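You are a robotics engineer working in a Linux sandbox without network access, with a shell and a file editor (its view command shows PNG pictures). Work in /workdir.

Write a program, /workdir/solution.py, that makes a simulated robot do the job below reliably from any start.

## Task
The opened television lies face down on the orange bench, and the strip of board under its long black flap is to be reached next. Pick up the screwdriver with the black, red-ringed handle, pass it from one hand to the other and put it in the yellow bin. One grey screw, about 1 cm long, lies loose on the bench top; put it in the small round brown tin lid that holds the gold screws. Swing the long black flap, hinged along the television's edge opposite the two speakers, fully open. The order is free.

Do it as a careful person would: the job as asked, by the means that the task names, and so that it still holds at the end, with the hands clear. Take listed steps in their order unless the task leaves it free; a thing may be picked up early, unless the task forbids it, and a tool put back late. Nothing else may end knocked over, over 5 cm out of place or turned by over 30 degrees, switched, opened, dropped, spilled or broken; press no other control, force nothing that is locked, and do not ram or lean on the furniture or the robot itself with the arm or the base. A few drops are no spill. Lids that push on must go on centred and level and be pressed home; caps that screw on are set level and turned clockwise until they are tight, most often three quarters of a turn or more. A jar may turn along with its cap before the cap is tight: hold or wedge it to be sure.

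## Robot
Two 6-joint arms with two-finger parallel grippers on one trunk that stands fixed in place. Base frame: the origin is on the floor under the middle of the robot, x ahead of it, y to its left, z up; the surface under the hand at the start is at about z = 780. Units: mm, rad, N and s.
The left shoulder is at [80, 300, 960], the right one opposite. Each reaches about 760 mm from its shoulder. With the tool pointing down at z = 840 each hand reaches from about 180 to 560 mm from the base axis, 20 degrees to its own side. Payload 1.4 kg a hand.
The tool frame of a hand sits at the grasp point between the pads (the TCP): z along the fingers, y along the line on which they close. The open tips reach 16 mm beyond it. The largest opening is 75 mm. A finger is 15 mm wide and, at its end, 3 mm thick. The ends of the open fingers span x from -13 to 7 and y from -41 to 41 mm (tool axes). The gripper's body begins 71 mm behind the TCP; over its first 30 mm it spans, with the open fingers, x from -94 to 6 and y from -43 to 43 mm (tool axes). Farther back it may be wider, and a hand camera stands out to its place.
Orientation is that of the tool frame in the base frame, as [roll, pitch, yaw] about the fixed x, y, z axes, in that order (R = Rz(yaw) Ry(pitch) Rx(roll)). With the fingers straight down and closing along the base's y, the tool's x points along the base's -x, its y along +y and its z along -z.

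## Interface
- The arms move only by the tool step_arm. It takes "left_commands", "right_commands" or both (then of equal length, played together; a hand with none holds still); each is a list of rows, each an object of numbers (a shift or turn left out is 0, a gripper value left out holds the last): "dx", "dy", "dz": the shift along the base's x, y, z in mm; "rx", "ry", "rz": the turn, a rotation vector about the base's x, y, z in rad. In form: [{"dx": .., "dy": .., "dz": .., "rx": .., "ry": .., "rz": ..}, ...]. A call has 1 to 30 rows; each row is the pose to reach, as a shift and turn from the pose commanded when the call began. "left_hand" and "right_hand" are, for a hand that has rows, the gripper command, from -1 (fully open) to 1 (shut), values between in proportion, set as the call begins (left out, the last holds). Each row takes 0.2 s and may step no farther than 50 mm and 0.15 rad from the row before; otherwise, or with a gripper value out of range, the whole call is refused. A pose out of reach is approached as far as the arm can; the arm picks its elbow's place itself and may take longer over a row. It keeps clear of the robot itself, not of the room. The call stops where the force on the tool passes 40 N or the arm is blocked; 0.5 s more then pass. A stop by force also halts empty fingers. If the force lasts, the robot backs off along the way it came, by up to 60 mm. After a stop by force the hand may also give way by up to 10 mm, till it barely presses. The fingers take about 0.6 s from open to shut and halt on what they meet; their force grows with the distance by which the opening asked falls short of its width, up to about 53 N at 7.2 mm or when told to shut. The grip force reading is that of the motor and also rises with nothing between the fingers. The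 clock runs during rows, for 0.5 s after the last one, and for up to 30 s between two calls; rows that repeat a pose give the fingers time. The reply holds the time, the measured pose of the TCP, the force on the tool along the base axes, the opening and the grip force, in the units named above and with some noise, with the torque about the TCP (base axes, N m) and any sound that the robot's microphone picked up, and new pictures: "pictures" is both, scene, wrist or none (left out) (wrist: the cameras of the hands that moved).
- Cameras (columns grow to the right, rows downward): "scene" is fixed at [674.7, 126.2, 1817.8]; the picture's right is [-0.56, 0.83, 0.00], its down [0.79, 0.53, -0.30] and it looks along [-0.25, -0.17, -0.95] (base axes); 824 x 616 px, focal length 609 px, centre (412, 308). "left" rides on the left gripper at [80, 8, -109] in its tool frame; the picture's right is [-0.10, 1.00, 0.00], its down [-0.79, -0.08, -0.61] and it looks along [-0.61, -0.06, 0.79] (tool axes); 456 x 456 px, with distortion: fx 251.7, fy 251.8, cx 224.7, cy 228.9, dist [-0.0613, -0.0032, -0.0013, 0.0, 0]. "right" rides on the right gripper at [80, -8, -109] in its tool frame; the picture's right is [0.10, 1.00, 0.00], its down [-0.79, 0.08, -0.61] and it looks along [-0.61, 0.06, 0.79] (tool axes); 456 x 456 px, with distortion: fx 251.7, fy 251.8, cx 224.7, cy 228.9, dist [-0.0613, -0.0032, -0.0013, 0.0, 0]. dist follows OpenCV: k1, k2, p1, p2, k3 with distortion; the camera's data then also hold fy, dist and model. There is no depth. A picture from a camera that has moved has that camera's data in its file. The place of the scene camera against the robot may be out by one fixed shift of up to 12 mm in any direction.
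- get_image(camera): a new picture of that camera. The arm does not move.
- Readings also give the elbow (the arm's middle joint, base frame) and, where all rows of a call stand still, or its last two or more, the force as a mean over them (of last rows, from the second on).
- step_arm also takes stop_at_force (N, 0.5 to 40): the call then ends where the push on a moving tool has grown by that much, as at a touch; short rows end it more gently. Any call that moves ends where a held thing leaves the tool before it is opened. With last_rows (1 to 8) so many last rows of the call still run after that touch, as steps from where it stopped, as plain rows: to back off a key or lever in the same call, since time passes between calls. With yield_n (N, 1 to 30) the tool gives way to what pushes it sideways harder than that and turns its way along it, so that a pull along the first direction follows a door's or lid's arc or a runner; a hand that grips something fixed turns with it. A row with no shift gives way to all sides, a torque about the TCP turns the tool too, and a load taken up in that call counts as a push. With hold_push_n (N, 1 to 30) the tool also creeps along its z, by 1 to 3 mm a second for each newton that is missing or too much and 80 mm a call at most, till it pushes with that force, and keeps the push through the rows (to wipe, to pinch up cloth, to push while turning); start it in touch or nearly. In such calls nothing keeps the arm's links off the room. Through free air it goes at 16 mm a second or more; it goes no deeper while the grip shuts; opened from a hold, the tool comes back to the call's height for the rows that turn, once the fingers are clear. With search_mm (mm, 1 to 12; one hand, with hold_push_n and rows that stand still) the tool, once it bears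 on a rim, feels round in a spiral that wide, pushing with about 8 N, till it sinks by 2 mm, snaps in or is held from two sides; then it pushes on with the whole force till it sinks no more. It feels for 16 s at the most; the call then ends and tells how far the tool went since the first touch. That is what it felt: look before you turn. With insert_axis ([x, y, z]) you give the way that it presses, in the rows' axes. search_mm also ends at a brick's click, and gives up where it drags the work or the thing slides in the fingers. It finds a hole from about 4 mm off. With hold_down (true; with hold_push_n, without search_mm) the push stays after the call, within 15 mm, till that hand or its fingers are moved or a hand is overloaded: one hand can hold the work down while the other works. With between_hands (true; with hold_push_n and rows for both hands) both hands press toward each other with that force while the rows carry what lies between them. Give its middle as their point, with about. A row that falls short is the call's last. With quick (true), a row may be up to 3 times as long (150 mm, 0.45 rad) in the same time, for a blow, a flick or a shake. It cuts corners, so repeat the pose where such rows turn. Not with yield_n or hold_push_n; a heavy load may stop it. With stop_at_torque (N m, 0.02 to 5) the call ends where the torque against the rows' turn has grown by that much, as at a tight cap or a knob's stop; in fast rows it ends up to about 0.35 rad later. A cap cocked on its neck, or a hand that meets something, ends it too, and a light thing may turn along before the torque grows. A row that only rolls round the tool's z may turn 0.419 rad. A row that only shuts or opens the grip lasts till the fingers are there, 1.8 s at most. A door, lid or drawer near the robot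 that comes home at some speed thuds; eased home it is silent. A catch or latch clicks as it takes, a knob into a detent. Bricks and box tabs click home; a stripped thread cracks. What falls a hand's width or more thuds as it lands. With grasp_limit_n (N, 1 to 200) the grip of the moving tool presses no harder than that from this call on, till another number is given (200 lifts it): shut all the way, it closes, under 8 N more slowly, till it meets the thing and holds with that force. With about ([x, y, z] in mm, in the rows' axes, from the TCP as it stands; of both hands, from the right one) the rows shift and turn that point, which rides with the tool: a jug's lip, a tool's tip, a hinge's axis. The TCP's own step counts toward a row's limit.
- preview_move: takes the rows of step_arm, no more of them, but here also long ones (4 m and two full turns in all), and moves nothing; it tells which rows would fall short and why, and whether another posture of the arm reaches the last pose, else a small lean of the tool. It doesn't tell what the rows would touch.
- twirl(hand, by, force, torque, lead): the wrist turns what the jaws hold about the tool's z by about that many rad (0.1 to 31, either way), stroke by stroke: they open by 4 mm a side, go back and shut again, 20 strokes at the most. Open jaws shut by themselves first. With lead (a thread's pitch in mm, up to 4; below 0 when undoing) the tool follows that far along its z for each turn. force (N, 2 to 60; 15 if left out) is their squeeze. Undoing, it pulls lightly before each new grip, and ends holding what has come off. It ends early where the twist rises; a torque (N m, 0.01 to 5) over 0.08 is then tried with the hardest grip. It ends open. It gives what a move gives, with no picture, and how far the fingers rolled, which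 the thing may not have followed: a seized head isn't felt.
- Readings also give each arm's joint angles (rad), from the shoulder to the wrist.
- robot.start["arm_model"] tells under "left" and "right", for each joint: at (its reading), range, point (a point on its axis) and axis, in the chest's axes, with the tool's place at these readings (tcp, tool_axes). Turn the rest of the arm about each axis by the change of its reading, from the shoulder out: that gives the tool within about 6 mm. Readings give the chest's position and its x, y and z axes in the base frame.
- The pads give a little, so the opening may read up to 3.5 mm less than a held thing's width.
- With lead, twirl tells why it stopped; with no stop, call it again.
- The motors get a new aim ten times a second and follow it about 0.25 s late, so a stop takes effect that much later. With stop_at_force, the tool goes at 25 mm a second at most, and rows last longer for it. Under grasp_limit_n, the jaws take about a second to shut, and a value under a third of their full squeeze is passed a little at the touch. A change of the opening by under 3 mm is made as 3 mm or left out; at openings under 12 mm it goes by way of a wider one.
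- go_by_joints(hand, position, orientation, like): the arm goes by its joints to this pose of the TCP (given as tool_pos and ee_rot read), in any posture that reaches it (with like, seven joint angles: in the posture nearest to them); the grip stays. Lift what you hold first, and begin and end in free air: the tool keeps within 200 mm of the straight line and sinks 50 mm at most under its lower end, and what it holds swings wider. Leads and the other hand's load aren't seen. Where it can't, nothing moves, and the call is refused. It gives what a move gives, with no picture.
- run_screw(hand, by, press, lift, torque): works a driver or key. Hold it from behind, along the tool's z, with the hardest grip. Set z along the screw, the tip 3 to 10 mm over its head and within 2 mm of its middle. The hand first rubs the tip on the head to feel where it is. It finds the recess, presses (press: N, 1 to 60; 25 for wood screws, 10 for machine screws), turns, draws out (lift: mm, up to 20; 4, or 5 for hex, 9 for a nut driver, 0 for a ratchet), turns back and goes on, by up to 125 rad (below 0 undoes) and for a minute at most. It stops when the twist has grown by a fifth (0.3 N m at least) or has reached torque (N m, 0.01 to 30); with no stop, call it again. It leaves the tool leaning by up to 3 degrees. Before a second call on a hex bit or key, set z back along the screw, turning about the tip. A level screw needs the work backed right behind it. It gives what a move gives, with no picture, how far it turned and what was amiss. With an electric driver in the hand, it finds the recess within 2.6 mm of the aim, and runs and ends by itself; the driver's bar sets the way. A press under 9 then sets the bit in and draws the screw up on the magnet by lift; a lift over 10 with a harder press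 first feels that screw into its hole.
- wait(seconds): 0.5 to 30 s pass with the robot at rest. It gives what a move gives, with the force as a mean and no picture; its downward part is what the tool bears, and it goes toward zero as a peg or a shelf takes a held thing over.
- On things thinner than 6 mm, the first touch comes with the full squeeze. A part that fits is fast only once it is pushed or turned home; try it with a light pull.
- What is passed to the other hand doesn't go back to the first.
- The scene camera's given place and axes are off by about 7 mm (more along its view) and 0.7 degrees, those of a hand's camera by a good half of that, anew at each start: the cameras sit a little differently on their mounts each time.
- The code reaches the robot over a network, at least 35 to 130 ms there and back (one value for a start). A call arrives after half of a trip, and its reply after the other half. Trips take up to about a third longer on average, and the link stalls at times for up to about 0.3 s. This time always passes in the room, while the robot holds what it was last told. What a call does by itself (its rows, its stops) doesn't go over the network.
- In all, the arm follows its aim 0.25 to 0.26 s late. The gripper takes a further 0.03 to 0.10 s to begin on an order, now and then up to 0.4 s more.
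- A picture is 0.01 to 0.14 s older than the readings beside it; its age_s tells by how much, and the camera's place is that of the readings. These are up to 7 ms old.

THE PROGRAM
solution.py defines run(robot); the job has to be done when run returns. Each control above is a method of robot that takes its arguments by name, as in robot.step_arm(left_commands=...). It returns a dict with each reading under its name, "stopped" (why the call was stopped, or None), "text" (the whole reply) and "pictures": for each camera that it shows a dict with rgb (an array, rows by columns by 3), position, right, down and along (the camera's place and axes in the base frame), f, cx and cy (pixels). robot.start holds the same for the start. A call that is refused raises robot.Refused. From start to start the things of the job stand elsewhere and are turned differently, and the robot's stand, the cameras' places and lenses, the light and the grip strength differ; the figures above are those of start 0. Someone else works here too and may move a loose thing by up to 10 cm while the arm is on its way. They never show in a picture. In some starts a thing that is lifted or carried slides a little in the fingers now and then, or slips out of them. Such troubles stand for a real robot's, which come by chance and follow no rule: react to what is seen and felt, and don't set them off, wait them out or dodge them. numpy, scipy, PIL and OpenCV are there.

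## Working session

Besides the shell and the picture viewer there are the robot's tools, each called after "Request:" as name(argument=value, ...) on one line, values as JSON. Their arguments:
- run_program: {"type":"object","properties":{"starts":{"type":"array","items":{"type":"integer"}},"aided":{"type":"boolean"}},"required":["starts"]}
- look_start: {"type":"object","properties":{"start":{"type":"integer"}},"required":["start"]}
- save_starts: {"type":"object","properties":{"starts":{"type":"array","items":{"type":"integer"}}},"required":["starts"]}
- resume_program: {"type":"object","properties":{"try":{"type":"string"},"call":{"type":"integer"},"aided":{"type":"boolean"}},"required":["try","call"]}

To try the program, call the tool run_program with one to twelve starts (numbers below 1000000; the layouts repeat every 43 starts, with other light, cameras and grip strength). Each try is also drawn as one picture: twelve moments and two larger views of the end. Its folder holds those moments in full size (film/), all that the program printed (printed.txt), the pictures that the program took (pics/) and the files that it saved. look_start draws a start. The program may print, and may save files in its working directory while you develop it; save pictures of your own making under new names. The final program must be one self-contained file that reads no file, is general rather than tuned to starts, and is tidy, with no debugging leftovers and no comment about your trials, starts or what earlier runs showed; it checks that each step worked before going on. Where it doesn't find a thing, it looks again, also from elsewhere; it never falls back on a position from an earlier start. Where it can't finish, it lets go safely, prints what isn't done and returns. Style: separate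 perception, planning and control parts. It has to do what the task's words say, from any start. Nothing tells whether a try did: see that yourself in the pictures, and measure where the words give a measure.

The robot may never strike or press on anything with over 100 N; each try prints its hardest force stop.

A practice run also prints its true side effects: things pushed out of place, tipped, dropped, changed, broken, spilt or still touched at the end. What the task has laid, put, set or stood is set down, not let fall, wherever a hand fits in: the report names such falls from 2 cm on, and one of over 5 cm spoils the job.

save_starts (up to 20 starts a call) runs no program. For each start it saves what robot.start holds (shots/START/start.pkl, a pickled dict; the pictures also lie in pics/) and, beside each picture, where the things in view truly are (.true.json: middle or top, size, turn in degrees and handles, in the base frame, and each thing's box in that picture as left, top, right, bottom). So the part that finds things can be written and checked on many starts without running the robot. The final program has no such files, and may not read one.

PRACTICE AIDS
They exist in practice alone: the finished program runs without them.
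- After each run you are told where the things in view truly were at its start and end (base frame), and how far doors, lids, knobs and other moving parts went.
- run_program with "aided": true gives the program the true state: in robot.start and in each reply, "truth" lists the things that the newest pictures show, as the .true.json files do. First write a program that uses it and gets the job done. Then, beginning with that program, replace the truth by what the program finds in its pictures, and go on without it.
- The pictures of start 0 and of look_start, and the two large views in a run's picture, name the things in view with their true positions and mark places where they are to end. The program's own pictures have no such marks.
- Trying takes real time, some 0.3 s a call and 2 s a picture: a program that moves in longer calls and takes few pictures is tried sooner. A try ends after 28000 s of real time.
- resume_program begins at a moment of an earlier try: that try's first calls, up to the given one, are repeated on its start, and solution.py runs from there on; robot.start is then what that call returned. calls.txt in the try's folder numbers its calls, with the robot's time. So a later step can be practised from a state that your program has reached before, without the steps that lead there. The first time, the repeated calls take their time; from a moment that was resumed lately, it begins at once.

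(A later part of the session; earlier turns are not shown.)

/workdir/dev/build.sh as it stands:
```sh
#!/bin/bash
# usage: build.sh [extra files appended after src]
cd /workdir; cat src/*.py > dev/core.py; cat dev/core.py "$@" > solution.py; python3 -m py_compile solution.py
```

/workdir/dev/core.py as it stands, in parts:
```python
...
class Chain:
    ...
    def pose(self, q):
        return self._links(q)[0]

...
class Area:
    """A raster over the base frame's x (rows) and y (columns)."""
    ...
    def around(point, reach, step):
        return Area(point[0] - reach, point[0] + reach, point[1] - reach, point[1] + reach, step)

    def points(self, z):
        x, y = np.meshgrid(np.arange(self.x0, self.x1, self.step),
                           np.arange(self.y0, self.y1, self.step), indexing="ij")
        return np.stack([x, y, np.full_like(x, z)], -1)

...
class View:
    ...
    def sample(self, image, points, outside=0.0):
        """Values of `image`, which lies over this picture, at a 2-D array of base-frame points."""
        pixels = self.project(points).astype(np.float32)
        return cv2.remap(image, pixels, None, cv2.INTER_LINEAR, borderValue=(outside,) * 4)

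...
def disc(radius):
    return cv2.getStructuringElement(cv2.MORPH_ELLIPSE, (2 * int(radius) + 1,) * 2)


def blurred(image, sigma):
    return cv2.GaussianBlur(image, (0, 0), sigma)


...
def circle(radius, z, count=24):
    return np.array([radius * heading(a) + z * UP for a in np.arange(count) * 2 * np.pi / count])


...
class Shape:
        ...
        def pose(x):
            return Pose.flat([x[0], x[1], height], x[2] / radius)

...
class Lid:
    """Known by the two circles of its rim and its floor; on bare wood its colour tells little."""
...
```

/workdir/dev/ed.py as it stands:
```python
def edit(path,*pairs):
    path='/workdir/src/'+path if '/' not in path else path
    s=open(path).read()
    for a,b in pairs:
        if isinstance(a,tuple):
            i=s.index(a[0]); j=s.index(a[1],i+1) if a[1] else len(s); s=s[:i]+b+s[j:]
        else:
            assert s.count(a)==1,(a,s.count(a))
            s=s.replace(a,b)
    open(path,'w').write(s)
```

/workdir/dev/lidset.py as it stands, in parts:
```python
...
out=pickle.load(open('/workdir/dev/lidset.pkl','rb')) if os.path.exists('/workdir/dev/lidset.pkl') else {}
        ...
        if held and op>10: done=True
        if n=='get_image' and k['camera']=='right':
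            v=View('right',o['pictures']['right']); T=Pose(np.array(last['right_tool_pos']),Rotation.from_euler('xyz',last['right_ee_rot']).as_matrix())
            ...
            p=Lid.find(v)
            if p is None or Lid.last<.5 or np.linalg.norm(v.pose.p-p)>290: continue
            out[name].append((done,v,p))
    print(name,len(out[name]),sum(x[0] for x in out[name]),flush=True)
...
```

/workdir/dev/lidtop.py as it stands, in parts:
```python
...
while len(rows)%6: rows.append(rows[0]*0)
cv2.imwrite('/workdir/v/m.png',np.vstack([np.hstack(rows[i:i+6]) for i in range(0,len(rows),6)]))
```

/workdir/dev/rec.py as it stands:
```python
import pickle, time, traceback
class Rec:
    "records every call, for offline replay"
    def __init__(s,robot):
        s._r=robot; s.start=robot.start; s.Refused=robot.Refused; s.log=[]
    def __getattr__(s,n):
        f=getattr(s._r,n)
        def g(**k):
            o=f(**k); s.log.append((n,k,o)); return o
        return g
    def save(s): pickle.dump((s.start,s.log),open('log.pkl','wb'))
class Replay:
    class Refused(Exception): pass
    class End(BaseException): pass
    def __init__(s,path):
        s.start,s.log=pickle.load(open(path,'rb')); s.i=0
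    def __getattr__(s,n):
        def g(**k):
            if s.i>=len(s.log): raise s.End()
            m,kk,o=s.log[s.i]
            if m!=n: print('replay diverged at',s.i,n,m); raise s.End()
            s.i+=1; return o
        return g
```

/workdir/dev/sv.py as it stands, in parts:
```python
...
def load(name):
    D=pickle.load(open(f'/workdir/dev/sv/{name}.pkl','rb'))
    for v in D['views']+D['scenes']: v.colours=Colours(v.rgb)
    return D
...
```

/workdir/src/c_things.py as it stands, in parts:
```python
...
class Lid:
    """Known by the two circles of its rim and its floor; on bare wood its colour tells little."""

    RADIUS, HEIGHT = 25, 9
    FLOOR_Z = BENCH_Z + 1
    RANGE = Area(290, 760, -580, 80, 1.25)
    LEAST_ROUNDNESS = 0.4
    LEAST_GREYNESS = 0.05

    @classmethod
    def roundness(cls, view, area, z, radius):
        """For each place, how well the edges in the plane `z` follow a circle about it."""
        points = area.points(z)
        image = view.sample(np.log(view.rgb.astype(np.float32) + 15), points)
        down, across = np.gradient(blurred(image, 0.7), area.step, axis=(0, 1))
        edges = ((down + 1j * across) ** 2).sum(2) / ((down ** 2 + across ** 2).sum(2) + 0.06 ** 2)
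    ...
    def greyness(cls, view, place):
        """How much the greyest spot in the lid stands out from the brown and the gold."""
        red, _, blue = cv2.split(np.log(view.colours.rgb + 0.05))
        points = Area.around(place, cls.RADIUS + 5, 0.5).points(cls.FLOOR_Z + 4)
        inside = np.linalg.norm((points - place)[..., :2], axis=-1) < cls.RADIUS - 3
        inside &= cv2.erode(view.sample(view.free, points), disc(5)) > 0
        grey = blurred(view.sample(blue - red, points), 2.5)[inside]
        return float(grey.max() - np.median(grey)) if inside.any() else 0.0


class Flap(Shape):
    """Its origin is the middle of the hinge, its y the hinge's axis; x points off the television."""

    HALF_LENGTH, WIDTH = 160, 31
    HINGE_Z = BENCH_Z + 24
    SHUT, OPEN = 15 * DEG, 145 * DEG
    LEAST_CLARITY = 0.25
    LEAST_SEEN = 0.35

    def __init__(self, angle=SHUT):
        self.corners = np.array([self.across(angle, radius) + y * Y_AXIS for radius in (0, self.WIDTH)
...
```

```bash
cd /workdir && rm dev/lidset.pkl && python3 - <<'E'
import sys; sys.path.insert(0,'dev')
from ed import edit
edit('/workdir/dev/lidset.py',
("if p is None or Lid.last<.5 or np.linalg.norm(v.pose.p-p)>290: continue","if p is None or np.linalg.norm(v.pose.p-p)>290: continue"),
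("out[name].append((done,v,p))","P=Area.around(p,35,.5).points(785); out[name].append((done,v.sample(v.rgb,P),v.sample(v.free,P),v.pose.p-p,float(Lid.last),p))"),
("if n=='get_image' and k['camera']=='right':","if n=='get_image' and k['camera']=='right' and last['right_tool_pos'][1]<60 and last['right_tool_pos'][2]<935:"))
E
time python3 dev/lidset.py | tr '\n' ';'
cat > dev/d18.py <<'E'
import sys,pickle; sys.path.insert(0,'/workdir/dev')
from core import *
D=pickle.load(open('/workdir/dev/lidset.pkl','rb'))
S=[]
for name,L in D.items():
    if not L: continue
    m=np.median([x[5] for x in L],0)
    S+=[(name,*x) for x in L if np.linalg.norm(x[5]-m)<15]
def blob(g,s):
    g=blurred(g,s/.5); (xx,xy),(_,yy)=(np.gradient(a,.5) for a in np.gradient(g,.5)); return g,s*s*(-(xx+yy)/2),s*s*np.hypot((xx-yy)/2,xy)
def ev(f,label,show=False):
    P=[];N=[]
    for name,done,rgb,free,cam,q,p in S:
        y,x=np.mgrid[:rgb.shape[0],:rgb.shape[1]]*.5-35; inside=(np.hypot(x,y)<22)&(cv2.erode(free,disc(5))>0)
        if not inside.any(): continue
        (P if done else N).append((float(f(rgb,inside)),name,int(np.linalg.norm(cam))))
    P.sort();N.sort(reverse=True)
    print(label,'pos',[f'{a:.3f}' for a,_,_ in P[:5]],f'{np.median([a for a,_,_ in P]):.3f}','neg',[f'{a:.3f}' for a,_,_ in N[:6]],f'{np.median([a for a,_,_ in N]):.3f}')
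    if show: print(P[:6],N[:8])
if __name__=='__main__':
  print(len(S))
  for k in (0.5,0.7,0.85,1.0):
    for s in (1.3,2.0):
        for an in (0,.5):
            def f(rgb,inside):
                r,g,b=cv2.split(np.log(rgb.astype(np.float32)+12)); _,l,a=blob(b-k*r,s); return (l-an*a)[inside].max()
            ev(f,f'k{k} s{s} an{an}')
E
python3 dev/d18.py
```

```text
014_start3 7 1;015_start1 17 1;015_start25 11 4;015_start6 9 4;015_start8 12 1;018_start0 12 1;018_start1 8 2;018_start21 10 4;018_start26 7 1;018_start7 8 1;018_start9 10 1;019_start0 12 1;019_start10 12 1;019_start11 14 1;019_start16 11 1;019_start24 9 1;019_start5 13 1;177
k0.5 s1.3 an0 pos ['0.121', '0.121', '0.137', '0.140', '0.147'] 0.173 neg ['0.317', '0.289', '0.241', '0.230', '0.229', '0.223'] 0.130
k0.5 s1.3 an0.5 pos ['0.103', '0.109', '0.121', '0.124', '0.125'] 0.149 neg ['0.227', '0.218', '0.199', '0.199', '0.181', '0.169'] 0.106
k0.5 s2.0 an0 pos ['0.126', '0.137', '0.140', '0.140', '0.143'] 0.164 neg ['0.244', '0.230', '0.202', '0.188', '0.183', '0.181'] 0.124
k0.5 s2.0 an0.5 pos ['0.116', '0.119', '0.124', '0.128', '0.129'] 0.154 neg ['0.218', '0.196', '0.181', '0.171', '0.170', '0.153'] 0.085
k0.7 s1.3 an0 pos ['0.089', '0.092', '0.107', '0.115', '0.117'] 0.134 neg ['0.238', '0.218', '0.179', '0.177', '0.176', '0.174'] 0.106
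k0.7 s1.3 an0.5 pos ['0.072', '0.082', '0.090', '0.098', '0.103'] 0.111 neg ['0.169', '0.157', '0.153', '0.141', '0.137', '0.136'] 0.078
k0.7 s2.0 an0 pos ['0.112', '0.115', '0.118', '0.123', '0.124'] 0.142 neg ['0.179', '0.161', '0.159', '0.159', '0.157', '0.156'] 0.110
k0.7 s2.0 an0.5 pos ['0.104', '0.106', '0.108', '0.108', '0.109'] 0.132 neg ['0.171', '0.137', '0.131', '0.120', '0.113', '0.107'] 0.072
k0.85 s1.3 an0 pos ['0.085', '0.088', '0.093', '0.094', '0.096'] 0.112 neg ['0.178', '0.166', '0.148', '0.143', '0.140', '0.139'] 0.096
k0.85 s1.3 an0.5 pos ['0.057', '0.071', '0.071', '0.077', '0.078'] 0.092 neg ['0.126', '0.118', '0.112', '0.110', '0.104', '0.103'] 0.064
k0.85 s2.0 an0 pos ['0.101', '0.101', '0.105', '0.105', '0.109'] 0.125 neg ['0.153', '0.147', '0.145', '0.144', '0.142', '0.142'] 0.105
k0.85 s2.0 an0.5 pos ['0.090', '0.093', '0.094', '0.096', '0.099'] 0.115 neg ['0.136', '0.105', '0.102', '0.101', '0.096', '0.095'] 0.068
k1.0 s1.3 an0 pos ['0.080', '0.080', '0.081', '0.081', '0.087'] 0.098 neg ['0.134', '0.124', '0.120', '0.120', '0.119', '0.118'] 0.089
k1.0 s1.3 an0.5 pos ['0.051', '0.053', '0.057', '0.058', '0.060'] 0.075 neg ['0.090', '0.087', '0.082', '0.082', '0.079', '0.079'] 0.057
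k1.0 s2.0 an0 pos ['0.094', '0.096', '0.096', '0.099', '0.099'] 0.109 neg ['0.150', '0.147', '0.147', '0.142', '0.139', '0.135'] 0.104
k1.0 s2.0 an0.5 pos ['0.074', '0.077', '0.084', '0.084', '0.088'] 0.100 neg ['0.099', '0.095', '0.095', '0.093', '0.092', '0.091'] 0.067
real	1m38.384s
user	1m35.900s
sys	0m5.840s
```

```bash
cd /workdir && cat > dev/d19.py <<'E'
from d18 import *
for s in (1.0,1.5,2):
  for c in (0,.2,.4):
    for R in (4,6,99):
        def f(rgb,inside):
            r,g,b=cv2.split(np.log(blurred(rgb.astype(np.float32),s/.5)+12)); grey=b-r
            grey=grey-c*np.maximum(np.median(g[inside])-g,0)
            if R<50:
                base=np.maximum(grey,np.median(grey[inside])); t=base-cv2.morphologyEx(base,cv2.MORPH_OPEN,disc(R/.5))
            else: t=grey-np.median(grey[inside])
            return t[inside].max()
        ev(f,f's{s} c{c} R{R}')
E
cd dev && python3 d19.py
```

```text
s1.0 c0 R4 pos ['0.248', '0.252', '0.262', '0.273', '0.283'] 0.308 neg ['0.271', '0.249', '0.245', '0.243', '0.241', '0.229'] 0.112
s1.0 c0 R6 pos ['0.285', '0.312', '0.318', '0.318', '0.321'] 0.352 neg ['0.298', '0.285', '0.282', '0.276', '0.249', '0.245'] 0.119
s1.0 c0 R99 pos ['0.285', '0.312', '0.318', '0.318', '0.321'] 0.352 neg ['0.314', '0.300', '0.285', '0.282', '0.277', '0.274'] 0.120
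s1.0 c0.2 R4 pos ['0.248', '0.255', '0.262', '0.287', '0.290'] 0.329 neg ['0.257', '0.256', '0.190', '0.179', '0.176', '0.174'] 0.103
s1.0 c0.2 R6 pos ['0.294', '0.317', '0.328', '0.332', '0.333'] 0.360 neg ['0.304', '0.264', '0.205', '0.198', '0.190', '0.186'] 0.108
s1.0 c0.2 R99 pos ['0.294', '0.317', '0.328', '0.332', '0.333'] 0.360 neg ['0.304', '0.264', '0.210', '0.207', '0.205', '0.190'] 0.112
s1.0 c0.4 R4 pos ['0.250', '0.255', '0.273', '0.287', '0.290'] 0.337 neg ['0.275', '0.256', '0.197', '0.184', '0.163', '0.162'] 0.100
s1.0 c0.4 R6 pos ['0.302', '0.318', '0.331', '0.338', '0.340'] 0.370 neg ['0.309', '0.275', '0.197', '0.184', '0.184', '0.184'] 0.108
s1.0 c0.4 R99 pos ['0.302', '0.318', '0.337', '0.338', '0.340'] 0.370 neg ['0.309', '0.275', '0.197', '0.196', '0.188', '0.184'] 0.112
s1.5 c0 R4 pos ['0.199', '0.204', '0.209', '0.211', '0.213'] 0.252 neg ['0.242', '0.218', '0.209', '0.206', '0.206', '0.200'] 0.097
s1.5 c0 R6 pos ['0.225', '0.257', '0.261', '0.278', '0.289'] 0.310 neg ['0.289', '0.286', '0.263', '0.258', '0.227', '0.224'] 0.105
s1.5 c0 R99 pos ['0.225', '0.261', '0.262', '0.281', '0.289'] 0.318 neg ['0.316', '0.303', '0.286', '0.264', '0.264', '0.253'] 0.106
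s1.5 c0.2 R4 pos ['0.199', '0.204', '0.219', '0.226', '0.228'] 0.261 neg ['0.232', '0.206', '0.156', '0.155', '0.154', '0.148'] 0.089
s1.5 c0.2 R6 pos ['0.233', '0.261', '0.275', '0.282', '0.298'] 0.319 neg ['0.313', '0.245', '0.197', '0.183', '0.171', '0.168'] 0.097
s1.5 c0.2 R99 pos ['0.233', '0.272', '0.275', '0.283', '0.298'] 0.324 neg ['0.313', '0.248', '0.224', '0.212', '0.202', '0.200'] 0.098
s1.5 c0.4 R4 pos ['0.199', '0.205', '0.219', '0.226', '0.231'] 0.263 neg ['0.232', '0.228', '0.165', '0.150', '0.149', '0.149'] 0.088
s1.5 c0.4 R6 pos ['0.242', '0.262', '0.282', '0.283', '0.303'] 0.327 neg ['0.323', '0.263', '0.171', '0.168', '0.165', '0.164'] 0.095
s1.5 c0.4 R99 pos ['0.242', '0.278', '0.283', '0.284', '0.303'] 0.332 neg ['0.323', '0.273', '0.206', '0.171', '0.169', '0.167'] 0.100
s2 c0 R4 pos ['0.153', '0.154', '0.155', '0.161', '0.163'] 0.186 neg ['0.209', '0.186', '0.170', '0.168', '0.167', '0.160'] 0.084
s2 c0 R6 pos ['0.170', '0.198', '0.212', '0.226', '0.239'] 0.262 neg ['0.292', '0.257', '0.247', '0.228', '0.213', '0.212'] 0.094
s2 c0 R99 pos ['0.170', '0.212', '0.213', '0.239', '0.245'] 0.279 neg ['0.316', '0.309', '0.292', '0.261', '0.251', '0.248'] 0.096
s2 c0.2 R4 pos ['0.154', '0.163', '0.164', '0.166', '0.169'] 0.200 neg ['0.178', '0.145', '0.125', '0.125', '0.124', '0.124'] 0.077
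s2 c0.2 R6 pos ['0.179', '0.200', '0.225', '0.229', '0.243'] 0.271 neg ['0.307', '0.208', '0.175', '0.174', '0.171', '0.156'] 0.090
s2 c0.2 R99 pos ['0.179', '0.221', '0.225', '0.241', '0.252'] 0.287 neg ['0.307', '0.248', '0.230', '0.230', '0.217', '0.193'] 0.093
s2 c0.4 R4 pos ['0.154', '0.163', '0.164', '0.171', '0.172'] 0.201 neg ['0.188', '0.152', '0.136', '0.126', '0.125', '0.125'] 0.075
s2 c0.4 R6 pos ['0.189', '0.202', '0.230', '0.231', '0.250'] 0.279 neg ['0.317', '0.189', '0.165', '0.162', '0.154', '0.153'] 0.087
s2 c0.4 R99 pos ['0.189', '0.227', '0.230', '0.243', '0.256'] 0.294 neg ['0.317', '0.249', '0.225', '0.196', '0.185', '0.168'] 0.096
```

```bash
cd /workdir/dev && cat > d19.py <<'E'
from d18 import *
R=[]
for name,done,rgb,free,cam,q,p in S:
    y,x=np.mgrid[:rgb.shape[0],:rgb.shape[1]]*.5-35; inside=(np.hypot(x,y)<22)&(cv2.erode(free,disc(5))>0)
    if not inside.any(): continue
    r,g,b=cv2.split(np.log(blurred(rgb.astype(np.float32),2)+12)); grey=b-r-.4*np.maximum(np.median(g[inside])-g,0)
    t=np.where(inside,grey-np.median(grey[inside]),-9); R.append((done,t.max(),name,rgb,np.unravel_index(t.argmax(),t.shape),inside))
N=sorted([r for r in R if not r[0]],key=lambda r:-r[1])[:6]; P=sorted([r for r in R if r[0]],key=lambda r:r[1])[:6]
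def im(r):
    a=r[3][...,::-1]*(90/np.median(r[3][r[5]])); a=np.uint8(np.clip(a,0,255)); a=cv2.resize(a,(200,200)); cv2.circle(a,(int(r[4][1]*200/140),int(r[4][0]*200/140)),12,(0,255,0)); cv2.putText(a,f'{r[2]} {r[1]:.2f}',(2,12),0,.45,(255,255,255)); return a
cv2.imwrite('/workdir/v/m.png',np.vstack([np.hstack(list(map(im,X))) for X in (N,P)]))
E
python3 d19.py && echo ok
```

```text
ok
```

View /workdir/v/m.png

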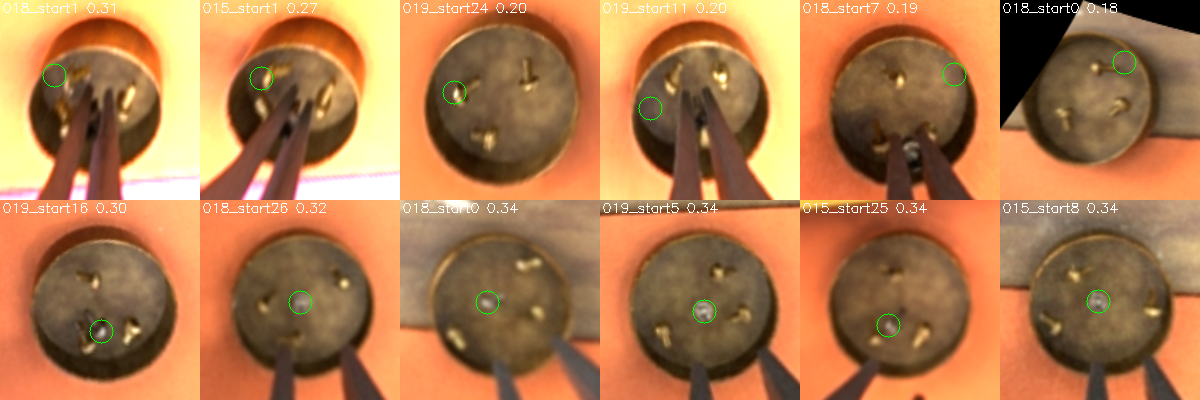

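```bash
cd /workdir && python3 - <<'E'
import sys; sys.path.insert(0,'dev')
from ed import edit
edit('c_things.py',
("LEAST_GREYNESS = 0.05","LEAST_GREYNESS = 0.25"),
(('        """How much the greyest spot','\n\nclass Flap'),'''        """How much the greyest spot in the lid stands out from its brown, its gold and its shade."""
        points = Area.around(place, cls.RADIUS + 5, 0.5).points(cls.FLOOR_Z + 4)
        inside = np.linalg.norm((points - place)[..., :2], axis=-1) < cls.RADIUS - 3
        inside &= cv2.erode(view.sample(view.free, points), disc(5)) > 0
        if not inside.any():
            return 0.0
        image = blurred(view.sample(view.rgb.astype(np.float32), points), 2)
        red, green, blue = np.log(image[inside] + 12).T
        grey = blue - red - 0.4 * np.maximum(np.median(green) - green, 0)
        return float(grey.max() - np.median(grey))
'''))
E
cat > dev/x3.py <<'E'


import sys; sys.path.insert(0,'/workdir/dev')
from rec import Rec
np.set_printoptions(precision=1,suppress=True,linewidth=200,legacy='1.25')
work=run
def run(robot):
    global note
    r=Rec(robot); f=open('notes.txt','w')
    def note(*a): print(len(r.log),*a,file=f,flush=True)
    import builtins
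    global print
    def print(*a,**k):
        if 'file' in k: builtins.print(*a,**k)
        else: builtins.print(len(r.log),*a); builtins.print(len(r.log),*a,file=f)
    try: work(r)
    finally:
        r.save(); f.close()
E
cat > dev/summ.sh <<'E'
#!/bin/bash
# summ.sh NNN : the lines that matter
for d in /workdir/runs/$1_start*; do echo "== $(basename $d)"; cat $d/notes.txt $d/*/notes.txt 2>/dev/null | grep -h "${3:-Trouble\| specks\| grey\| lies\| bin \|Done\|Not done\|Error}" | cut -c1-${2:-130}; done
E
dev/build.sh dev/x3.py; du -sh runs; df -h /workdir | tail -1
```

```text
1.9G	runs
/dev/vda        252G  4.7G   77G   6% /
```

Request:
run_program(starts=[17,12,23,27,45,47,56,57])

```text
start 17: the program ran to its end; ended at 309 s after 186 calls; force stops 0; side effects: none; picture: runs/020_start17/film.png
truly, at the start (base frame, mm): black cross-head screwdriver middle [437.0, 86.0, 807.0], turned -150.0 degrees; salvage bin middle [491.0, -349.0, 817.0], turned -166.0 degrees; spare screw middle [370.0, -96.0, 784.0], turned 56.0 degrees; tin lid middle [575.0, -175.0, 784.0], turned -76.0 degrees; source board cover middle [638.0, 311.0, 808.0], turned to -0.0 degrees (shut 0.0, open 130.0); board screw middle [387.0, 288.0, 804.0], turned -85.0 degrees; speaker lead plug middle [396.0, 335.0, 808.0], turned 170.0 degrees; right speaker lead middle [377.0, 282.0, 803.0]; key lead plug middle [434.0, 339.0, 808.0], turned 169.0 degrees; tape on the bracket middle [350.0, 292.0, 801.0], its own corners [[338.0, 331.0, 801.0], [345.0, 251.0, 801.0], [363.0, 253.0, 801.0], [355.0, 333.0, 801.0]], 100% lying open; key lead middle [388.0, 346.0, 802.0]; backlight lead plug middle [455.0, 341.0, 808.0], turned 170.0 degrees; left speaker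 lead middle [364.0, 362.0, 806.0]; main board middle [461.0, 253.0, 812.0], turned 170.0 degrees; tape over the leads middle [445.0, 370.0, 800.0], its own corners [[410.0, 354.0, 799.0], [484.0, 370.0, 799.0], [481.0, 386.0, 799.0], [406.0, 370.0, 799.0]], 100% lying open; key and sensor board middle [319.0, 286.0, 795.0], turned -85.0 degrees
truly, at the end (base frame, mm): black cross-head screwdriver middle [497.0, -357.0, 790.0], turned 103.0 degrees; salvage bin middle [491.0, -349.0, 817.0], turned -166.0 degrees; tin lid middle [575.0, -175.0, 784.0], turned -76.0 degrees; source board cover middle [670.0, 315.0, 813.0], turned to 130.0 degrees (shut 0.0, open 130.0); left speaker middle [328.0, 404.0, 813.0], turned -85.0 degrees; left speaker lead middle [364.0, 362.0, 806.0]; backlight lead middle [410.0, 467.0, 801.0]; tape on the backlight lead middle [421.0, 500.0, 799.0], its own corners [[389.0, 482.0, 799.0], [457.0, 503.0, 799.0], [452.0, 519.0, 799.0], [384.0, 498.0, 799.0]], 100% lying open; key lead middle [388.0, 347.0, 802.0]; tape on the bracket middle [351.0, 293.0, 801.0], its own corners [[338.0, 332.0, 801.0], [346.0, 252.0, 801.0], [364.0, 254.0, 801.0], [356.0, 333.0, 801.0]], 100% lying open; key and sensor board middle [319.0, 287.0, 795.0], turned -85.0 degrees; tape over the leads middle [446.0, 371.0, 800.0], its own corners [[411.0, 354.0, 799.0], [485.0, 370.0, 799.0], [482.0, 387.0, 799.0], [407.0, 371.0, 799.0]], 100% lying open; right speaker lead middle [377.0, 283.0, 803.0]; television bezel middle [484.0, 303.0, 789.0], turned -85.0 degrees; main board middle [461.0, 254.0, 812.0], turned 169.0 degrees; opened television middle [491.0, 303.0, 801.0], turned -85.0 degrees
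truly, parts that move: source board cover turns from 0 (shut) to 130 (open) degrees: -0 at the start, -0 to 130 on the way, 130 at the end
186 Done.

start 12: the program ran to its end; ended at 291 s after 184 calls; force stops 0; side effects: none; picture: runs/020_start12/film.png
truly, at the start (base frame, mm): black cross-head screwdriver middle [387.0, 36.0, 807.0], turned -150.0 degrees; salvage bin middle [458.0, -436.0, 817.0], turned -162.0 degrees; spare screw middle [457.0, -116.0, 784.0], turned 174.0 degrees; tin lid middle [376.0, -191.0, 784.0], turned 11.0 degrees; source board cover middle [588.0, 261.0, 808.0], turned to -0.0 degrees (shut 0.0, open 130.0); backlight lead plug middle [405.0, 291.0, 808.0], turned 170.0 degrees; key lead plug middle [384.0, 289.0, 808.0], turned 169.0 degrees; tape over the leads middle [395.0, 320.0, 800.0], its own corners [[360.0, 304.0, 799.0], [434.0, 320.0, 799.0], [431.0, 336.0, 799.0], [356.0, 320.0, 799.0]], 100% lying open; speaker lead plug middle [346.0, 285.0, 808.0], turned 170.0 degrees; key lead middle [338.0, 296.0, 802.0]; board screw middle [456.0, 255.0, 805.0], turned -85.0 degrees; left speaker lead middle [314.0, 312.0, 806.0]; opened television middle [440.0, 253.0, 801.0], turned -85.0 degrees; television bezel middle [433.0, 252.0, 789.0], turned -85.0 degrees; board screw middle [337.0, 238.0, 804.0], turned -85.0 degrees; right speaker lead middle [327.0, 232.0, 803.0]
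truly, at the end (base frame, mm): black cross-head screwdriver middle [463.0, -455.0, 790.0], turned 107.0 degrees; salvage bin middle [457.0, -437.0, 817.0], turned -162.0 degrees; tin lid middle [376.0, -191.0, 784.0], turned 11.0 degrees; source board cover middle [622.0, 265.0, 813.0], turned to 130.0 degrees (shut 0.0, open 130.0); left speaker middle [281.0, 356.0, 813.0], turned -85.0 degrees; backlight lead middle [363.0, 418.0, 801.0]; tape on the backlight lead middle [374.0, 452.0, 799.0], its own corners [[342.0, 433.0, 799.0], [411.0, 454.0, 799.0], [406.0, 470.0, 799.0], [337.0, 449.0, 799.0]], 100% lying open; left speaker lead middle [317.0, 314.0, 806.0]; key lead middle [341.0, 298.0, 802.0]; tape over the leads middle [399.0, 322.0, 800.0], its own corners [[363.0, 305.0, 799.0], [438.0, 321.0, 799.0], [435.0, 338.0, 799.0], [360.0, 322.0, 799.0]], 100% lying open; key lead plug middle [388.0, 290.0, 808.0], turned 168.0 degrees; tape on the bracket middle [304.0, 244.0, 801.0], its own corners [[291.0, 283.0, 801.0], [298.0, 203.0, 801.0], [316.0, 205.0, 801.0], [309.0, 285.0, 801.0]], 100% lying open; key and sensor board middle [272.0, 238.0, 795.0], turned -85.0 degrees; right speaker lead middle [330.0, 234.0, 803.0]; television bezel middle [436.0, 254.0, 789.0], turned -85.0 degrees; spare screw middle [366.0, -206.0, 786.0], turned -157.0 degrees
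truly, parts that move: source board cover turns from 0 (shut) to 130 (open) degrees: -0 at the start, -0 to 130 on the way, 130 at the end
184 Done.

start 23: the program ran to its end; ended at 319 s after 183 calls; force stops 0; side effects: none; picture: runs/020_start23/film.png
truly, at the start (base frame, mm): black cross-head screwdriver middle [487.0, 86.0, 807.0], turned -150.0 degrees; salvage bin middle [539.0, -382.0, 817.0], turned -168.0 degrees; spare screw middle [452.0, -14.0, 784.0], turned -68.0 degrees; tin lid middle [585.0, -135.0, 784.0], turned 18.0 degrees; source board cover middle [688.0, 311.0, 808.0], turned to -0.0 degrees (shut 0.0, open 130.0); tape on the bracket middle [400.0, 292.0, 801.0], its own corners [[388.0, 331.0, 801.0], [395.0, 251.0, 801.0], [413.0, 253.0, 801.0], [405.0, 333.0, 801.0]], 100% lying open; right speaker lead middle [427.0, 282.0, 803.0]; board screw middle [437.0, 288.0, 804.0], turned -85.0 degrees; key and sensor board middle [369.0, 286.0, 795.0], turned -85.0 degrees; speaker lead plug middle [446.0, 335.0, 808.0], turned 170.0 degrees; left speaker lead middle [414.0, 362.0, 806.0]; key lead middle [438.0, 346.0, 802.0]; key lead plug middle [484.0, 339.0, 808.0], turned 169.0 degrees; left speaker middle [377.0, 404.0, 813.0], turned -85.0 degrees; board screw middle [445.0, 203.0, 804.0], turned -85.0 degrees; main board middle [511.0, 253.0, 812.0], turned 170.0 degrees
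truly, at the end (base frame, mm): black cross-head screwdriver middle [540.0, -390.0, 790.0], turned 102.0 degrees; salvage bin middle [537.0, -383.0, 817.0], turned -168.0 degrees; tin lid middle [585.0, -135.0, 784.0], turned 18.0 degrees; source board cover middle [721.0, 315.0, 813.0], turned to 130.0 degrees (shut 0.0, open 130.0); left speaker middle [379.0, 405.0, 813.0], turned -85.0 degrees; left speaker lead middle [415.0, 362.0, 806.0]; backlight lead middle [461.0, 467.0, 801.0]; tape on the backlight lead middle [472.0, 501.0, 799.0], its own corners [[440.0, 482.0, 799.0], [508.0, 503.0, 799.0], [503.0, 520.0, 799.0], [435.0, 498.0, 799.0]], 100% lying open; key lead middle [439.0, 347.0, 802.0]; key and sensor board middle [370.0, 287.0, 794.0], turned -85.0 degrees; tape on the bracket middle [402.0, 293.0, 801.0], its own corners [[389.0, 332.0, 801.0], [397.0, 252.0, 801.0], [414.0, 254.0, 801.0], [407.0, 334.0, 801.0]], 100% lying open; right speaker lead middle [428.0, 283.0, 803.0]; tape over the leads middle [497.0, 371.0, 800.0], its own corners [[462.0, 354.0, 799.0], [536.0, 370.0, 799.0], [533.0, 387.0, 799.0], [458.0, 371.0, 799.0]], 100% lying open; main board middle [512.0, 254.0, 812.0], turned 174.0 degrees; television bezel middle [535.0, 303.0, 789.0], turned -85.0 degrees; opened television middle [542.0, 303.0, 801.0], turned -85.0 degrees
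truly, parts that move: source board cover turns from 0 (shut) to 130 (open) degrees: -0 at the start, -0 to 130 on the way, 130 at the end
183 Done.

start 27: the program ran to its end; ended at 304 s after 185 calls; force stops 0; side effects: none; picture: runs/020_start27/film.png
truly, at the start (base frame, mm): black cross-head screwdriver middle [487.0, 36.0, 807.0], turned -150.0 degrees; salvage bin middle [560.0, -352.0, 817.0], turned 24.0 degrees; spare screw middle [493.0, -90.0, 784.0], turned 169.0 degrees; tin lid middle [493.0, -181.0, 784.0], turned -11.0 degrees; source board cover middle [688.0, 261.0, 808.0], turned to -0.0 degrees (shut 0.0, open 130.0); left speaker lead middle [414.0, 312.0, 806.0]; speaker lead plug middle [446.0, 285.0, 808.0], turned 170.0 degrees; key lead middle [438.0, 296.0, 802.0]; left speaker middle [377.0, 354.0, 813.0], turned -85.0 degrees; tape on the bracket middle [400.0, 242.0, 801.0], its own corners [[388.0, 281.0, 801.0], [395.0, 201.0, 801.0], [413.0, 203.0, 801.0], [405.0, 283.0, 801.0]], 100% lying open; right speaker lead middle [427.0, 232.0, 803.0]; key lead plug middle [484.0, 289.0, 808.0], turned 169.0 degrees; key and sensor board middle [369.0, 236.0, 795.0], turned -85.0 degrees; tape over the leads middle [495.0, 320.0, 800.0], its own corners [[460.0, 304.0, 799.0], [534.0, 320.0, 799.0], [531.0, 336.0, 799.0], [456.0, 320.0, 799.0]], 100% lying open; backlight lead plug middle [505.0, 291.0, 808.0], turned 170.0 degrees; backlight lead middle [459.0, 417.0, 801.0]
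truly, at the end (base frame, mm): black cross-head screwdriver middle [562.0, -354.0, 790.0], turned 110.0 degrees; salvage bin middle [560.0, -352.0, 817.0], turned 24.0 degrees; tin lid middle [493.0, -181.0, 784.0], turned -12.0 degrees; source board cover middle [723.0, 265.0, 813.0], turned to 130.0 degrees (shut 0.0, open 130.0); left speaker middle [382.0, 356.0, 813.0], turned -85.0 degrees; backlight lead middle [464.0, 418.0, 801.0]; tape on the backlight lead middle [475.0, 452.0, 799.0], its own corners [[443.0, 433.0, 799.0], [511.0, 454.0, 799.0], [506.0, 471.0, 799.0], [438.0, 449.0, 799.0]], 100% lying open; left speaker lead middle [418.0, 314.0, 806.0]; key lead middle [442.0, 298.0, 802.0]; key and sensor board middle [373.0, 238.0, 795.0], turned -85.0 degrees; tape on the bracket middle [404.0, 244.0, 801.0], its own corners [[391.0, 283.0, 801.0], [399.0, 203.0, 801.0], [417.0, 205.0, 801.0], [409.0, 285.0, 801.0]], 100% lying open; tape over the leads middle [499.0, 322.0, 800.0], its own corners [[464.0, 306.0, 799.0], [538.0, 321.0, 799.0], [535.0, 338.0, 799.0], [460.0, 322.0, 799.0]], 100% lying open; key lead plug middle [488.0, 290.0, 808.0], turned 168.0 degrees; right speaker lead middle [431.0, 234.0, 803.0]; television bezel middle [537.0, 254.0, 789.0], turned -85.0 degrees; opened television middle [544.0, 254.0, 801.0], turned -85.0 degrees
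truly, parts that move: source board cover turns from 0 (shut) to 130 (open) degrees: -0 at the start, -0 to 130 on the way, 130 at the end
185 Done.

start 45: the program ran to its end; ended at 342 s after 206 calls; force stops 0; side effects: none; picture: runs/020_start45/film.png
truly, at the start (base frame, mm): black cross-head screwdriver middle [437.0, 36.0, 807.0], turned -150.0 degrees; salvage bin middle [486.0, -417.0, 817.0], turned 24.0 degrees; spare screw middle [471.0, -111.0, 784.0], turned -147.0 degrees; tin lid middle [534.0, -254.0, 784.0], turned 63.0 degrees; source board cover middle [638.0, 261.0, 808.0], turned to -0.0 degrees (shut 0.0, open 130.0); speaker lead plug middle [396.0, 285.0, 808.0], turned 170.0 degrees; key lead middle [388.0, 296.0, 802.0]; key lead plug middle [434.0, 289.0, 808.0], turned 169.0 degrees; left speaker lead middle [364.0, 312.0, 806.0]; backlight lead plug middle [455.0, 291.0, 808.0], turned 170.0 degrees; tape over the leads middle [445.0, 320.0, 800.0], its own corners [[410.0, 304.0, 799.0], [484.0, 320.0, 799.0], [481.0, 336.0, 799.0], [406.0, 320.0, 799.0]], 100% lying open; board screw middle [387.0, 238.0, 804.0], turned -85.0 degrees; right speaker lead middle [377.0, 232.0, 803.0]; tape on the bracket middle [350.0, 242.0, 801.0], its own corners [[338.0, 281.0, 801.0], [345.0, 201.0, 801.0], [363.0, 203.0, 801.0], [355.0, 283.0, 801.0]], 100% lying open; left speaker middle [327.0, 354.0, 813.0], turned -85.0 degrees; television bezel middle [483.0, 252.0, 789.0], turned -85.0 degrees
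truly, at the end (base frame, mm): black cross-head screwdriver middle [486.0, -453.0, 790.0], turned 151.0 degrees; salvage bin middle [490.0, -421.0, 817.0], turned 25.0 degrees; tin lid middle [534.0, -253.0, 784.0], turned 63.0 degrees; source board cover middle [671.0, 265.0, 813.0], turned to 130.0 degrees (shut 0.0, open 130.0); left speaker middle [329.0, 355.0, 813.0], turned -85.0 degrees; backlight lead middle [412.0, 418.0, 801.0]; tape on the backlight lead middle [422.0, 451.0, 799.0], its own corners [[390.0, 432.0, 799.0], [459.0, 454.0, 799.0], [454.0, 470.0, 799.0], [385.0, 448.0, 799.0]], 100% lying open; left speaker lead middle [365.0, 313.0, 806.0]; key lead middle [389.0, 297.0, 802.0]; tape over the leads middle [447.0, 321.0, 800.0], its own corners [[412.0, 305.0, 799.0], [486.0, 320.0, 799.0], [483.0, 337.0, 799.0], [408.0, 321.0, 799.0]], 100% lying open; tape on the bracket middle [352.0, 243.0, 801.0], its own corners [[339.0, 282.0, 801.0], [347.0, 202.0, 801.0], [365.0, 204.0, 801.0], [357.0, 284.0, 801.0]], 100% lying open; key and sensor board middle [320.0, 237.0, 795.0], turned -85.0 degrees; right speaker lead middle [378.0, 233.0, 803.0]; television bezel middle [485.0, 253.0, 789.0], turned -85.0 degrees; opened television middle [492.0, 254.0, 801.0], turned -85.0 degrees; main board middle [462.0, 204.0, 812.0], turned 169.0 degrees
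truly, parts that move: source board cover turns from 0 (shut) to 130 (open) degrees: -0 at the start, -0 to 130 on the way, 130 at the end
107 Trouble: the fingers missed the screwdriver's handle
122 Trouble: the fingers missed the screwdriver's handle
151 Trouble: the screwdriver did not get down into the bin
206 Done.

start 47: the program ran to its end; ended at 297 s after 181 calls; force stops 0; side effects: none; picture: runs/020_start47/film.png
truly, at the start (base frame, mm): black cross-head screwdriver middle [437.0, 36.0, 807.0], turned -150.0 degrees; salvage bin middle [462.0, -365.0, 817.0], turned -94.0 degrees; spare screw middle [458.0, -90.0, 784.0], turned -83.0 degrees; tin lid middle [475.0, -253.0, 784.0], turned -98.0 degrees; source board cover middle [638.0, 261.0, 808.0], turned to -0.0 degrees (shut 0.0, open 130.0); speaker lead plug middle [396.0, 285.0, 808.0], turned 170.0 degrees; key lead middle [388.0, 296.0, 802.0]; key lead plug middle [434.0, 289.0, 808.0], turned 169.0 degrees; left speaker lead middle [364.0, 312.0, 806.0]; backlight lead plug middle [455.0, 291.0, 808.0], turned 170.0 degrees; tape over the leads middle [445.0, 320.0, 800.0], its own corners [[410.0, 304.0, 799.0], [484.0, 320.0, 799.0], [481.0, 336.0, 799.0], [406.0, 320.0, 799.0]], 100% lying open; board screw middle [387.0, 238.0, 804.0], turned -85.0 degrees; right speaker lead middle [377.0, 232.0, 803.0]; tape on the bracket middle [350.0, 242.0, 801.0], its own corners [[338.0, 281.0, 801.0], [345.0, 201.0, 801.0], [363.0, 203.0, 801.0], [355.0, 283.0, 801.0]], 100% lying open; left speaker middle [327.0, 354.0, 813.0], turned -85.0 degrees; spare screw middle [477.0, -264.0, 786.0], turned 36.0 degrees
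truly, at the end (base frame, mm): black cross-head screwdriver middle [469.0, -452.0, 790.0], turned 174.0 degrees; salvage bin middle [459.0, -448.0, 817.0], turned -93.0 degrees; spare screw middle [471.0, -252.0, 786.0], turned -28.0 degrees; tin lid middle [475.0, -253.0, 784.0], turned -98.0 degrees; source board cover middle [671.0, 265.0, 813.0], turned to 130.0 degrees (shut 0.0, open 130.0); left speaker middle [330.0, 355.0, 813.0], turned -85.0 degrees; backlight lead middle [412.0, 418.0, 801.0]; tape on the backlight lead middle [423.0, 451.0, 799.0], its own corners [[391.0, 432.0, 799.0], [460.0, 454.0, 799.0], [454.0, 470.0, 799.0], [386.0, 449.0, 799.0]], 100% lying open; left speaker lead middle [366.0, 313.0, 806.0]; key lead middle [390.0, 298.0, 802.0]; speaker lead plug middle [399.0, 286.0, 808.0], turned 169.0 degrees; tape over the leads middle [448.0, 321.0, 800.0], its own corners [[412.0, 305.0, 799.0], [487.0, 321.0, 799.0], [484.0, 337.0, 799.0], [409.0, 321.0, 799.0]], 100% lying open; key lead plug middle [437.0, 290.0, 808.0], turned 168.0 degrees; tape on the bracket middle [353.0, 244.0, 801.0], its own corners [[340.0, 283.0, 801.0], [347.0, 203.0, 801.0], [365.0, 204.0, 801.0], [358.0, 284.0, 801.0]], 100% lying open; key and sensor board middle [321.0, 238.0, 795.0], turned -85.0 degrees; backlight lead plug middle [458.0, 292.0, 808.0], turned 169.0 degrees
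truly, parts that move: source board cover turns from 0 (shut) to 130 (open) degrees: -0 at the start, -0 to 130 on the way, 130 at the end
181 Done.

start 56: the program crashed; ended at 158 s after 89 calls; force stops 1, the hardest at 40 N; side effects: screwdriver is still touched; picture: runs/020_start56/film.png
truly, at the start (base frame, mm): black cross-head screwdriver middle [437.0, 36.0, 807.0], turned -150.0 degrees; salvage bin middle [481.0, -331.0, 817.0], turned 37.0 degrees; tin lid middle [465.0, -179.0, 784.0], turned -179.0 degrees; source board cover middle [638.0, 261.0, 808.0], turned to -0.0 degrees (shut 0.0, open 130.0); speaker lead plug middle [396.0, 285.0, 808.0], turned 170.0 degrees; key lead middle [388.0, 296.0, 802.0]; key lead plug middle [434.0, 289.0, 808.0], turned 169.0 degrees; left speaker lead middle [364.0, 312.0, 806.0]; backlight lead plug middle [455.0, 291.0, 808.0], turned 170.0 degrees; tape over the leads middle [445.0, 320.0, 800.0], its own corners [[410.0, 304.0, 799.0], [484.0, 320.0, 799.0], [481.0, 336.0, 799.0], [406.0, 320.0, 799.0]], 100% lying open; board screw middle [387.0, 238.0, 804.0], turned -85.0 degrees; right speaker lead middle [377.0, 232.0, 803.0]; tape on the bracket middle [350.0, 242.0, 801.0], its own corners [[338.0, 281.0, 801.0], [345.0, 201.0, 801.0], [363.0, 203.0, 801.0], [355.0, 283.0, 801.0]], 100% lying open; left speaker middle [327.0, 354.0, 813.0], turned -85.0 degrees; television bezel middle [483.0, 252.0, 789.0], turned -85.0 degrees; key and sensor board middle [319.0, 236.0, 795.0], turned -85.0 degrees
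truly, at the end (base frame, mm): black cross-head screwdriver middle [439.0, 35.0, 808.0], turned -152.0 degrees; salvage bin middle [481.0, -331.0, 817.0], turned 37.0 degrees; tin lid middle [465.0, -179.0, 784.0], turned -179.0 degrees; source board cover middle [638.0, 261.0, 808.0], turned to -0.0 degrees (shut 0.0, open 130.0); board screw middle [516.0, 153.0, 805.0], turned -85.0 degrees; amber tape middle [594.0, 79.0, 800.0], its own corners [[578.0, 105.0, 800.0], [580.0, 52.0, 800.0], [610.0, 53.0, 800.0], [608.0, 106.0, 800.0]], 100% lying open; board screw middle [395.0, 153.0, 804.0], turned -85.0 degrees; main board middle [461.0, 203.0, 812.0], turned 169.0 degrees; right speaker middle [351.0, 107.0, 813.0], turned -85.0 degrees; ribbon strand middle [562.0, 217.0, 802.0]; tape on the ribbon middle [570.0, 214.0, 801.0], its own corners [[591.0, 247.0, 799.0], [538.0, 193.0, 799.0], [549.0, 182.0, 799.0], [601.0, 236.0, 799.0]], 100% lying open; ribbon strand middle [563.0, 221.0, 802.0]; ribbon strand middle [564.0, 225.0, 802.0]; ribbon strand middle [566.0, 229.0, 802.0]; ribbon plug middle [614.0, 201.0, 803.0], turned -85.0 degrees; ribbon strand middle [567.0, 234.0, 802.0]
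truly, parts that move: source board cover turns from 0 (shut) to 130 (open) degrees: -0 at the start, -0 to -0 on the way, -0 at the end
89 Trouble: stopped in row 1 (left hand): the force on the tool passed its limit at 40 N (the readings are from after the stop); the commanded pose is now the measured one
Traceback (most recent call last):
  File "solution.py", line 2178, in run
    try: work(r)
         ~~~~^^^
  File "solution.py", line 2156, in run
    undone = [step for step in steps if not step.run()]
                                            ~~~~~~~~^^
  File "solution.py", line 1600, in run
    if succeeds(self.attempt):
       ~~~~~~~~^^^^^^^^^^^^^^
  File "solution.py", line 1690, in succeeds
    action(*arguments)
    ~~~~~~^^^^^^^^^^^^
  File "solution.py", line 1877, in attempt
    if self.left.holding and self.held.R[0, 0] < 0:
                             ^^^^^^^^^^^
AttributeError: 'NoneType' object has no attribute 'R'

start 57: the program ran to its end; ended at 312 s after 190 calls; force stops 0; side effects: none; picture: runs/020_start57/film.png
truly, at the start (base frame, mm): black cross-head screwdriver middle [437.0, 36.0, 807.0], turned -150.0 degrees; salvage bin middle [499.0, -361.0, 817.0], turned 119.0 degrees; spare screw middle [403.0, -87.0, 784.0], turned 160.0 degrees; tin lid middle [566.0, -218.0, 784.0], turned 119.0 degrees; source board cover middle [638.0, 261.0, 808.0], turned to -0.0 degrees (shut 0.0, open 130.0); speaker lead plug middle [396.0, 285.0, 808.0], turned 170.0 degrees; key lead middle [388.0, 296.0, 802.0]; key lead plug middle [434.0, 289.0, 808.0], turned 169.0 degrees; left speaker lead middle [364.0, 312.0, 806.0]; backlight lead plug middle [455.0, 291.0, 808.0], turned 170.0 degrees; tape over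 the leads middle [445.0, 320.0, 800.0], its own corners [[410.0, 304.0, 799.0], [484.0, 320.0, 799.0], [481.0, 336.0, 799.0], [406.0, 320.0, 799.0]], 100% lying open; board screw middle [387.0, 238.0, 804.0], turned -85.0 degrees; right speaker lead middle [377.0, 232.0, 803.0]; tape on the bracket middle [350.0, 242.0, 801.0], its own corners [[338.0, 281.0, 801.0], [345.0, 201.0, 801.0], [363.0, 203.0, 801.0], [355.0, 283.0, 801.0]], 100% lying open; left speaker middle [327.0, 354.0, 813.0], turned -85.0 degrees; television bezel middle [483.0, 252.0, 789.0], turned -85.0 degrees
truly, at the end (base frame, mm): black cross-head screwdriver middle [510.0, -361.0, 790.0], turned -153.0 degrees; salvage bin middle [499.0, -360.0, 817.0], turned 119.0 degrees; tin lid middle [566.0, -218.0, 784.0], turned 119.0 degrees; source board cover middle [671.0, 265.0, 813.0], turned to 130.0 degrees (shut 0.0, open 130.0); left speaker middle [330.0, 356.0, 813.0], turned -85.0 degrees; backlight lead middle [413.0, 418.0, 801.0]; tape on the backlight lead middle [423.0, 452.0, 799.0], its own corners [[391.0, 433.0, 799.0], [460.0, 454.0, 799.0], [455.0, 470.0, 799.0], [386.0, 449.0, 799.0]], 100% lying open; left speaker lead middle [366.0, 314.0, 806.0]; key lead middle [390.0, 298.0, 802.0]; tape over the leads middle [448.0, 322.0, 800.0], its own corners [[413.0, 305.0, 799.0], [487.0, 321.0, 799.0], [484.0, 338.0, 799.0], [409.0, 322.0, 799.0]], 100% lying open; tape on the bracket middle [353.0, 244.0, 801.0], its own corners [[340.0, 283.0, 801.0], [348.0, 203.0, 801.0], [365.0, 205.0, 801.0], [358.0, 285.0, 801.0]], 100% lying open; key and sensor board middle [321.0, 238.0, 795.0], turned -85.0 degrees; right speaker lead middle [379.0, 234.0, 803.0]; television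 bezel middle [486.0, 254.0, 789.0], turned -85.0 degrees; opened television middle [493.0, 254.0, 801.0], turned -85.0 degrees; main board middle [463.0, 205.0, 812.0], turned 169.0 degrees
truly, parts that move: source board cover turns from 0 (shut) to 130 (open) degrees: -0 at the start, -0 to 130 on the way, 130 at the end
190 Done.
```

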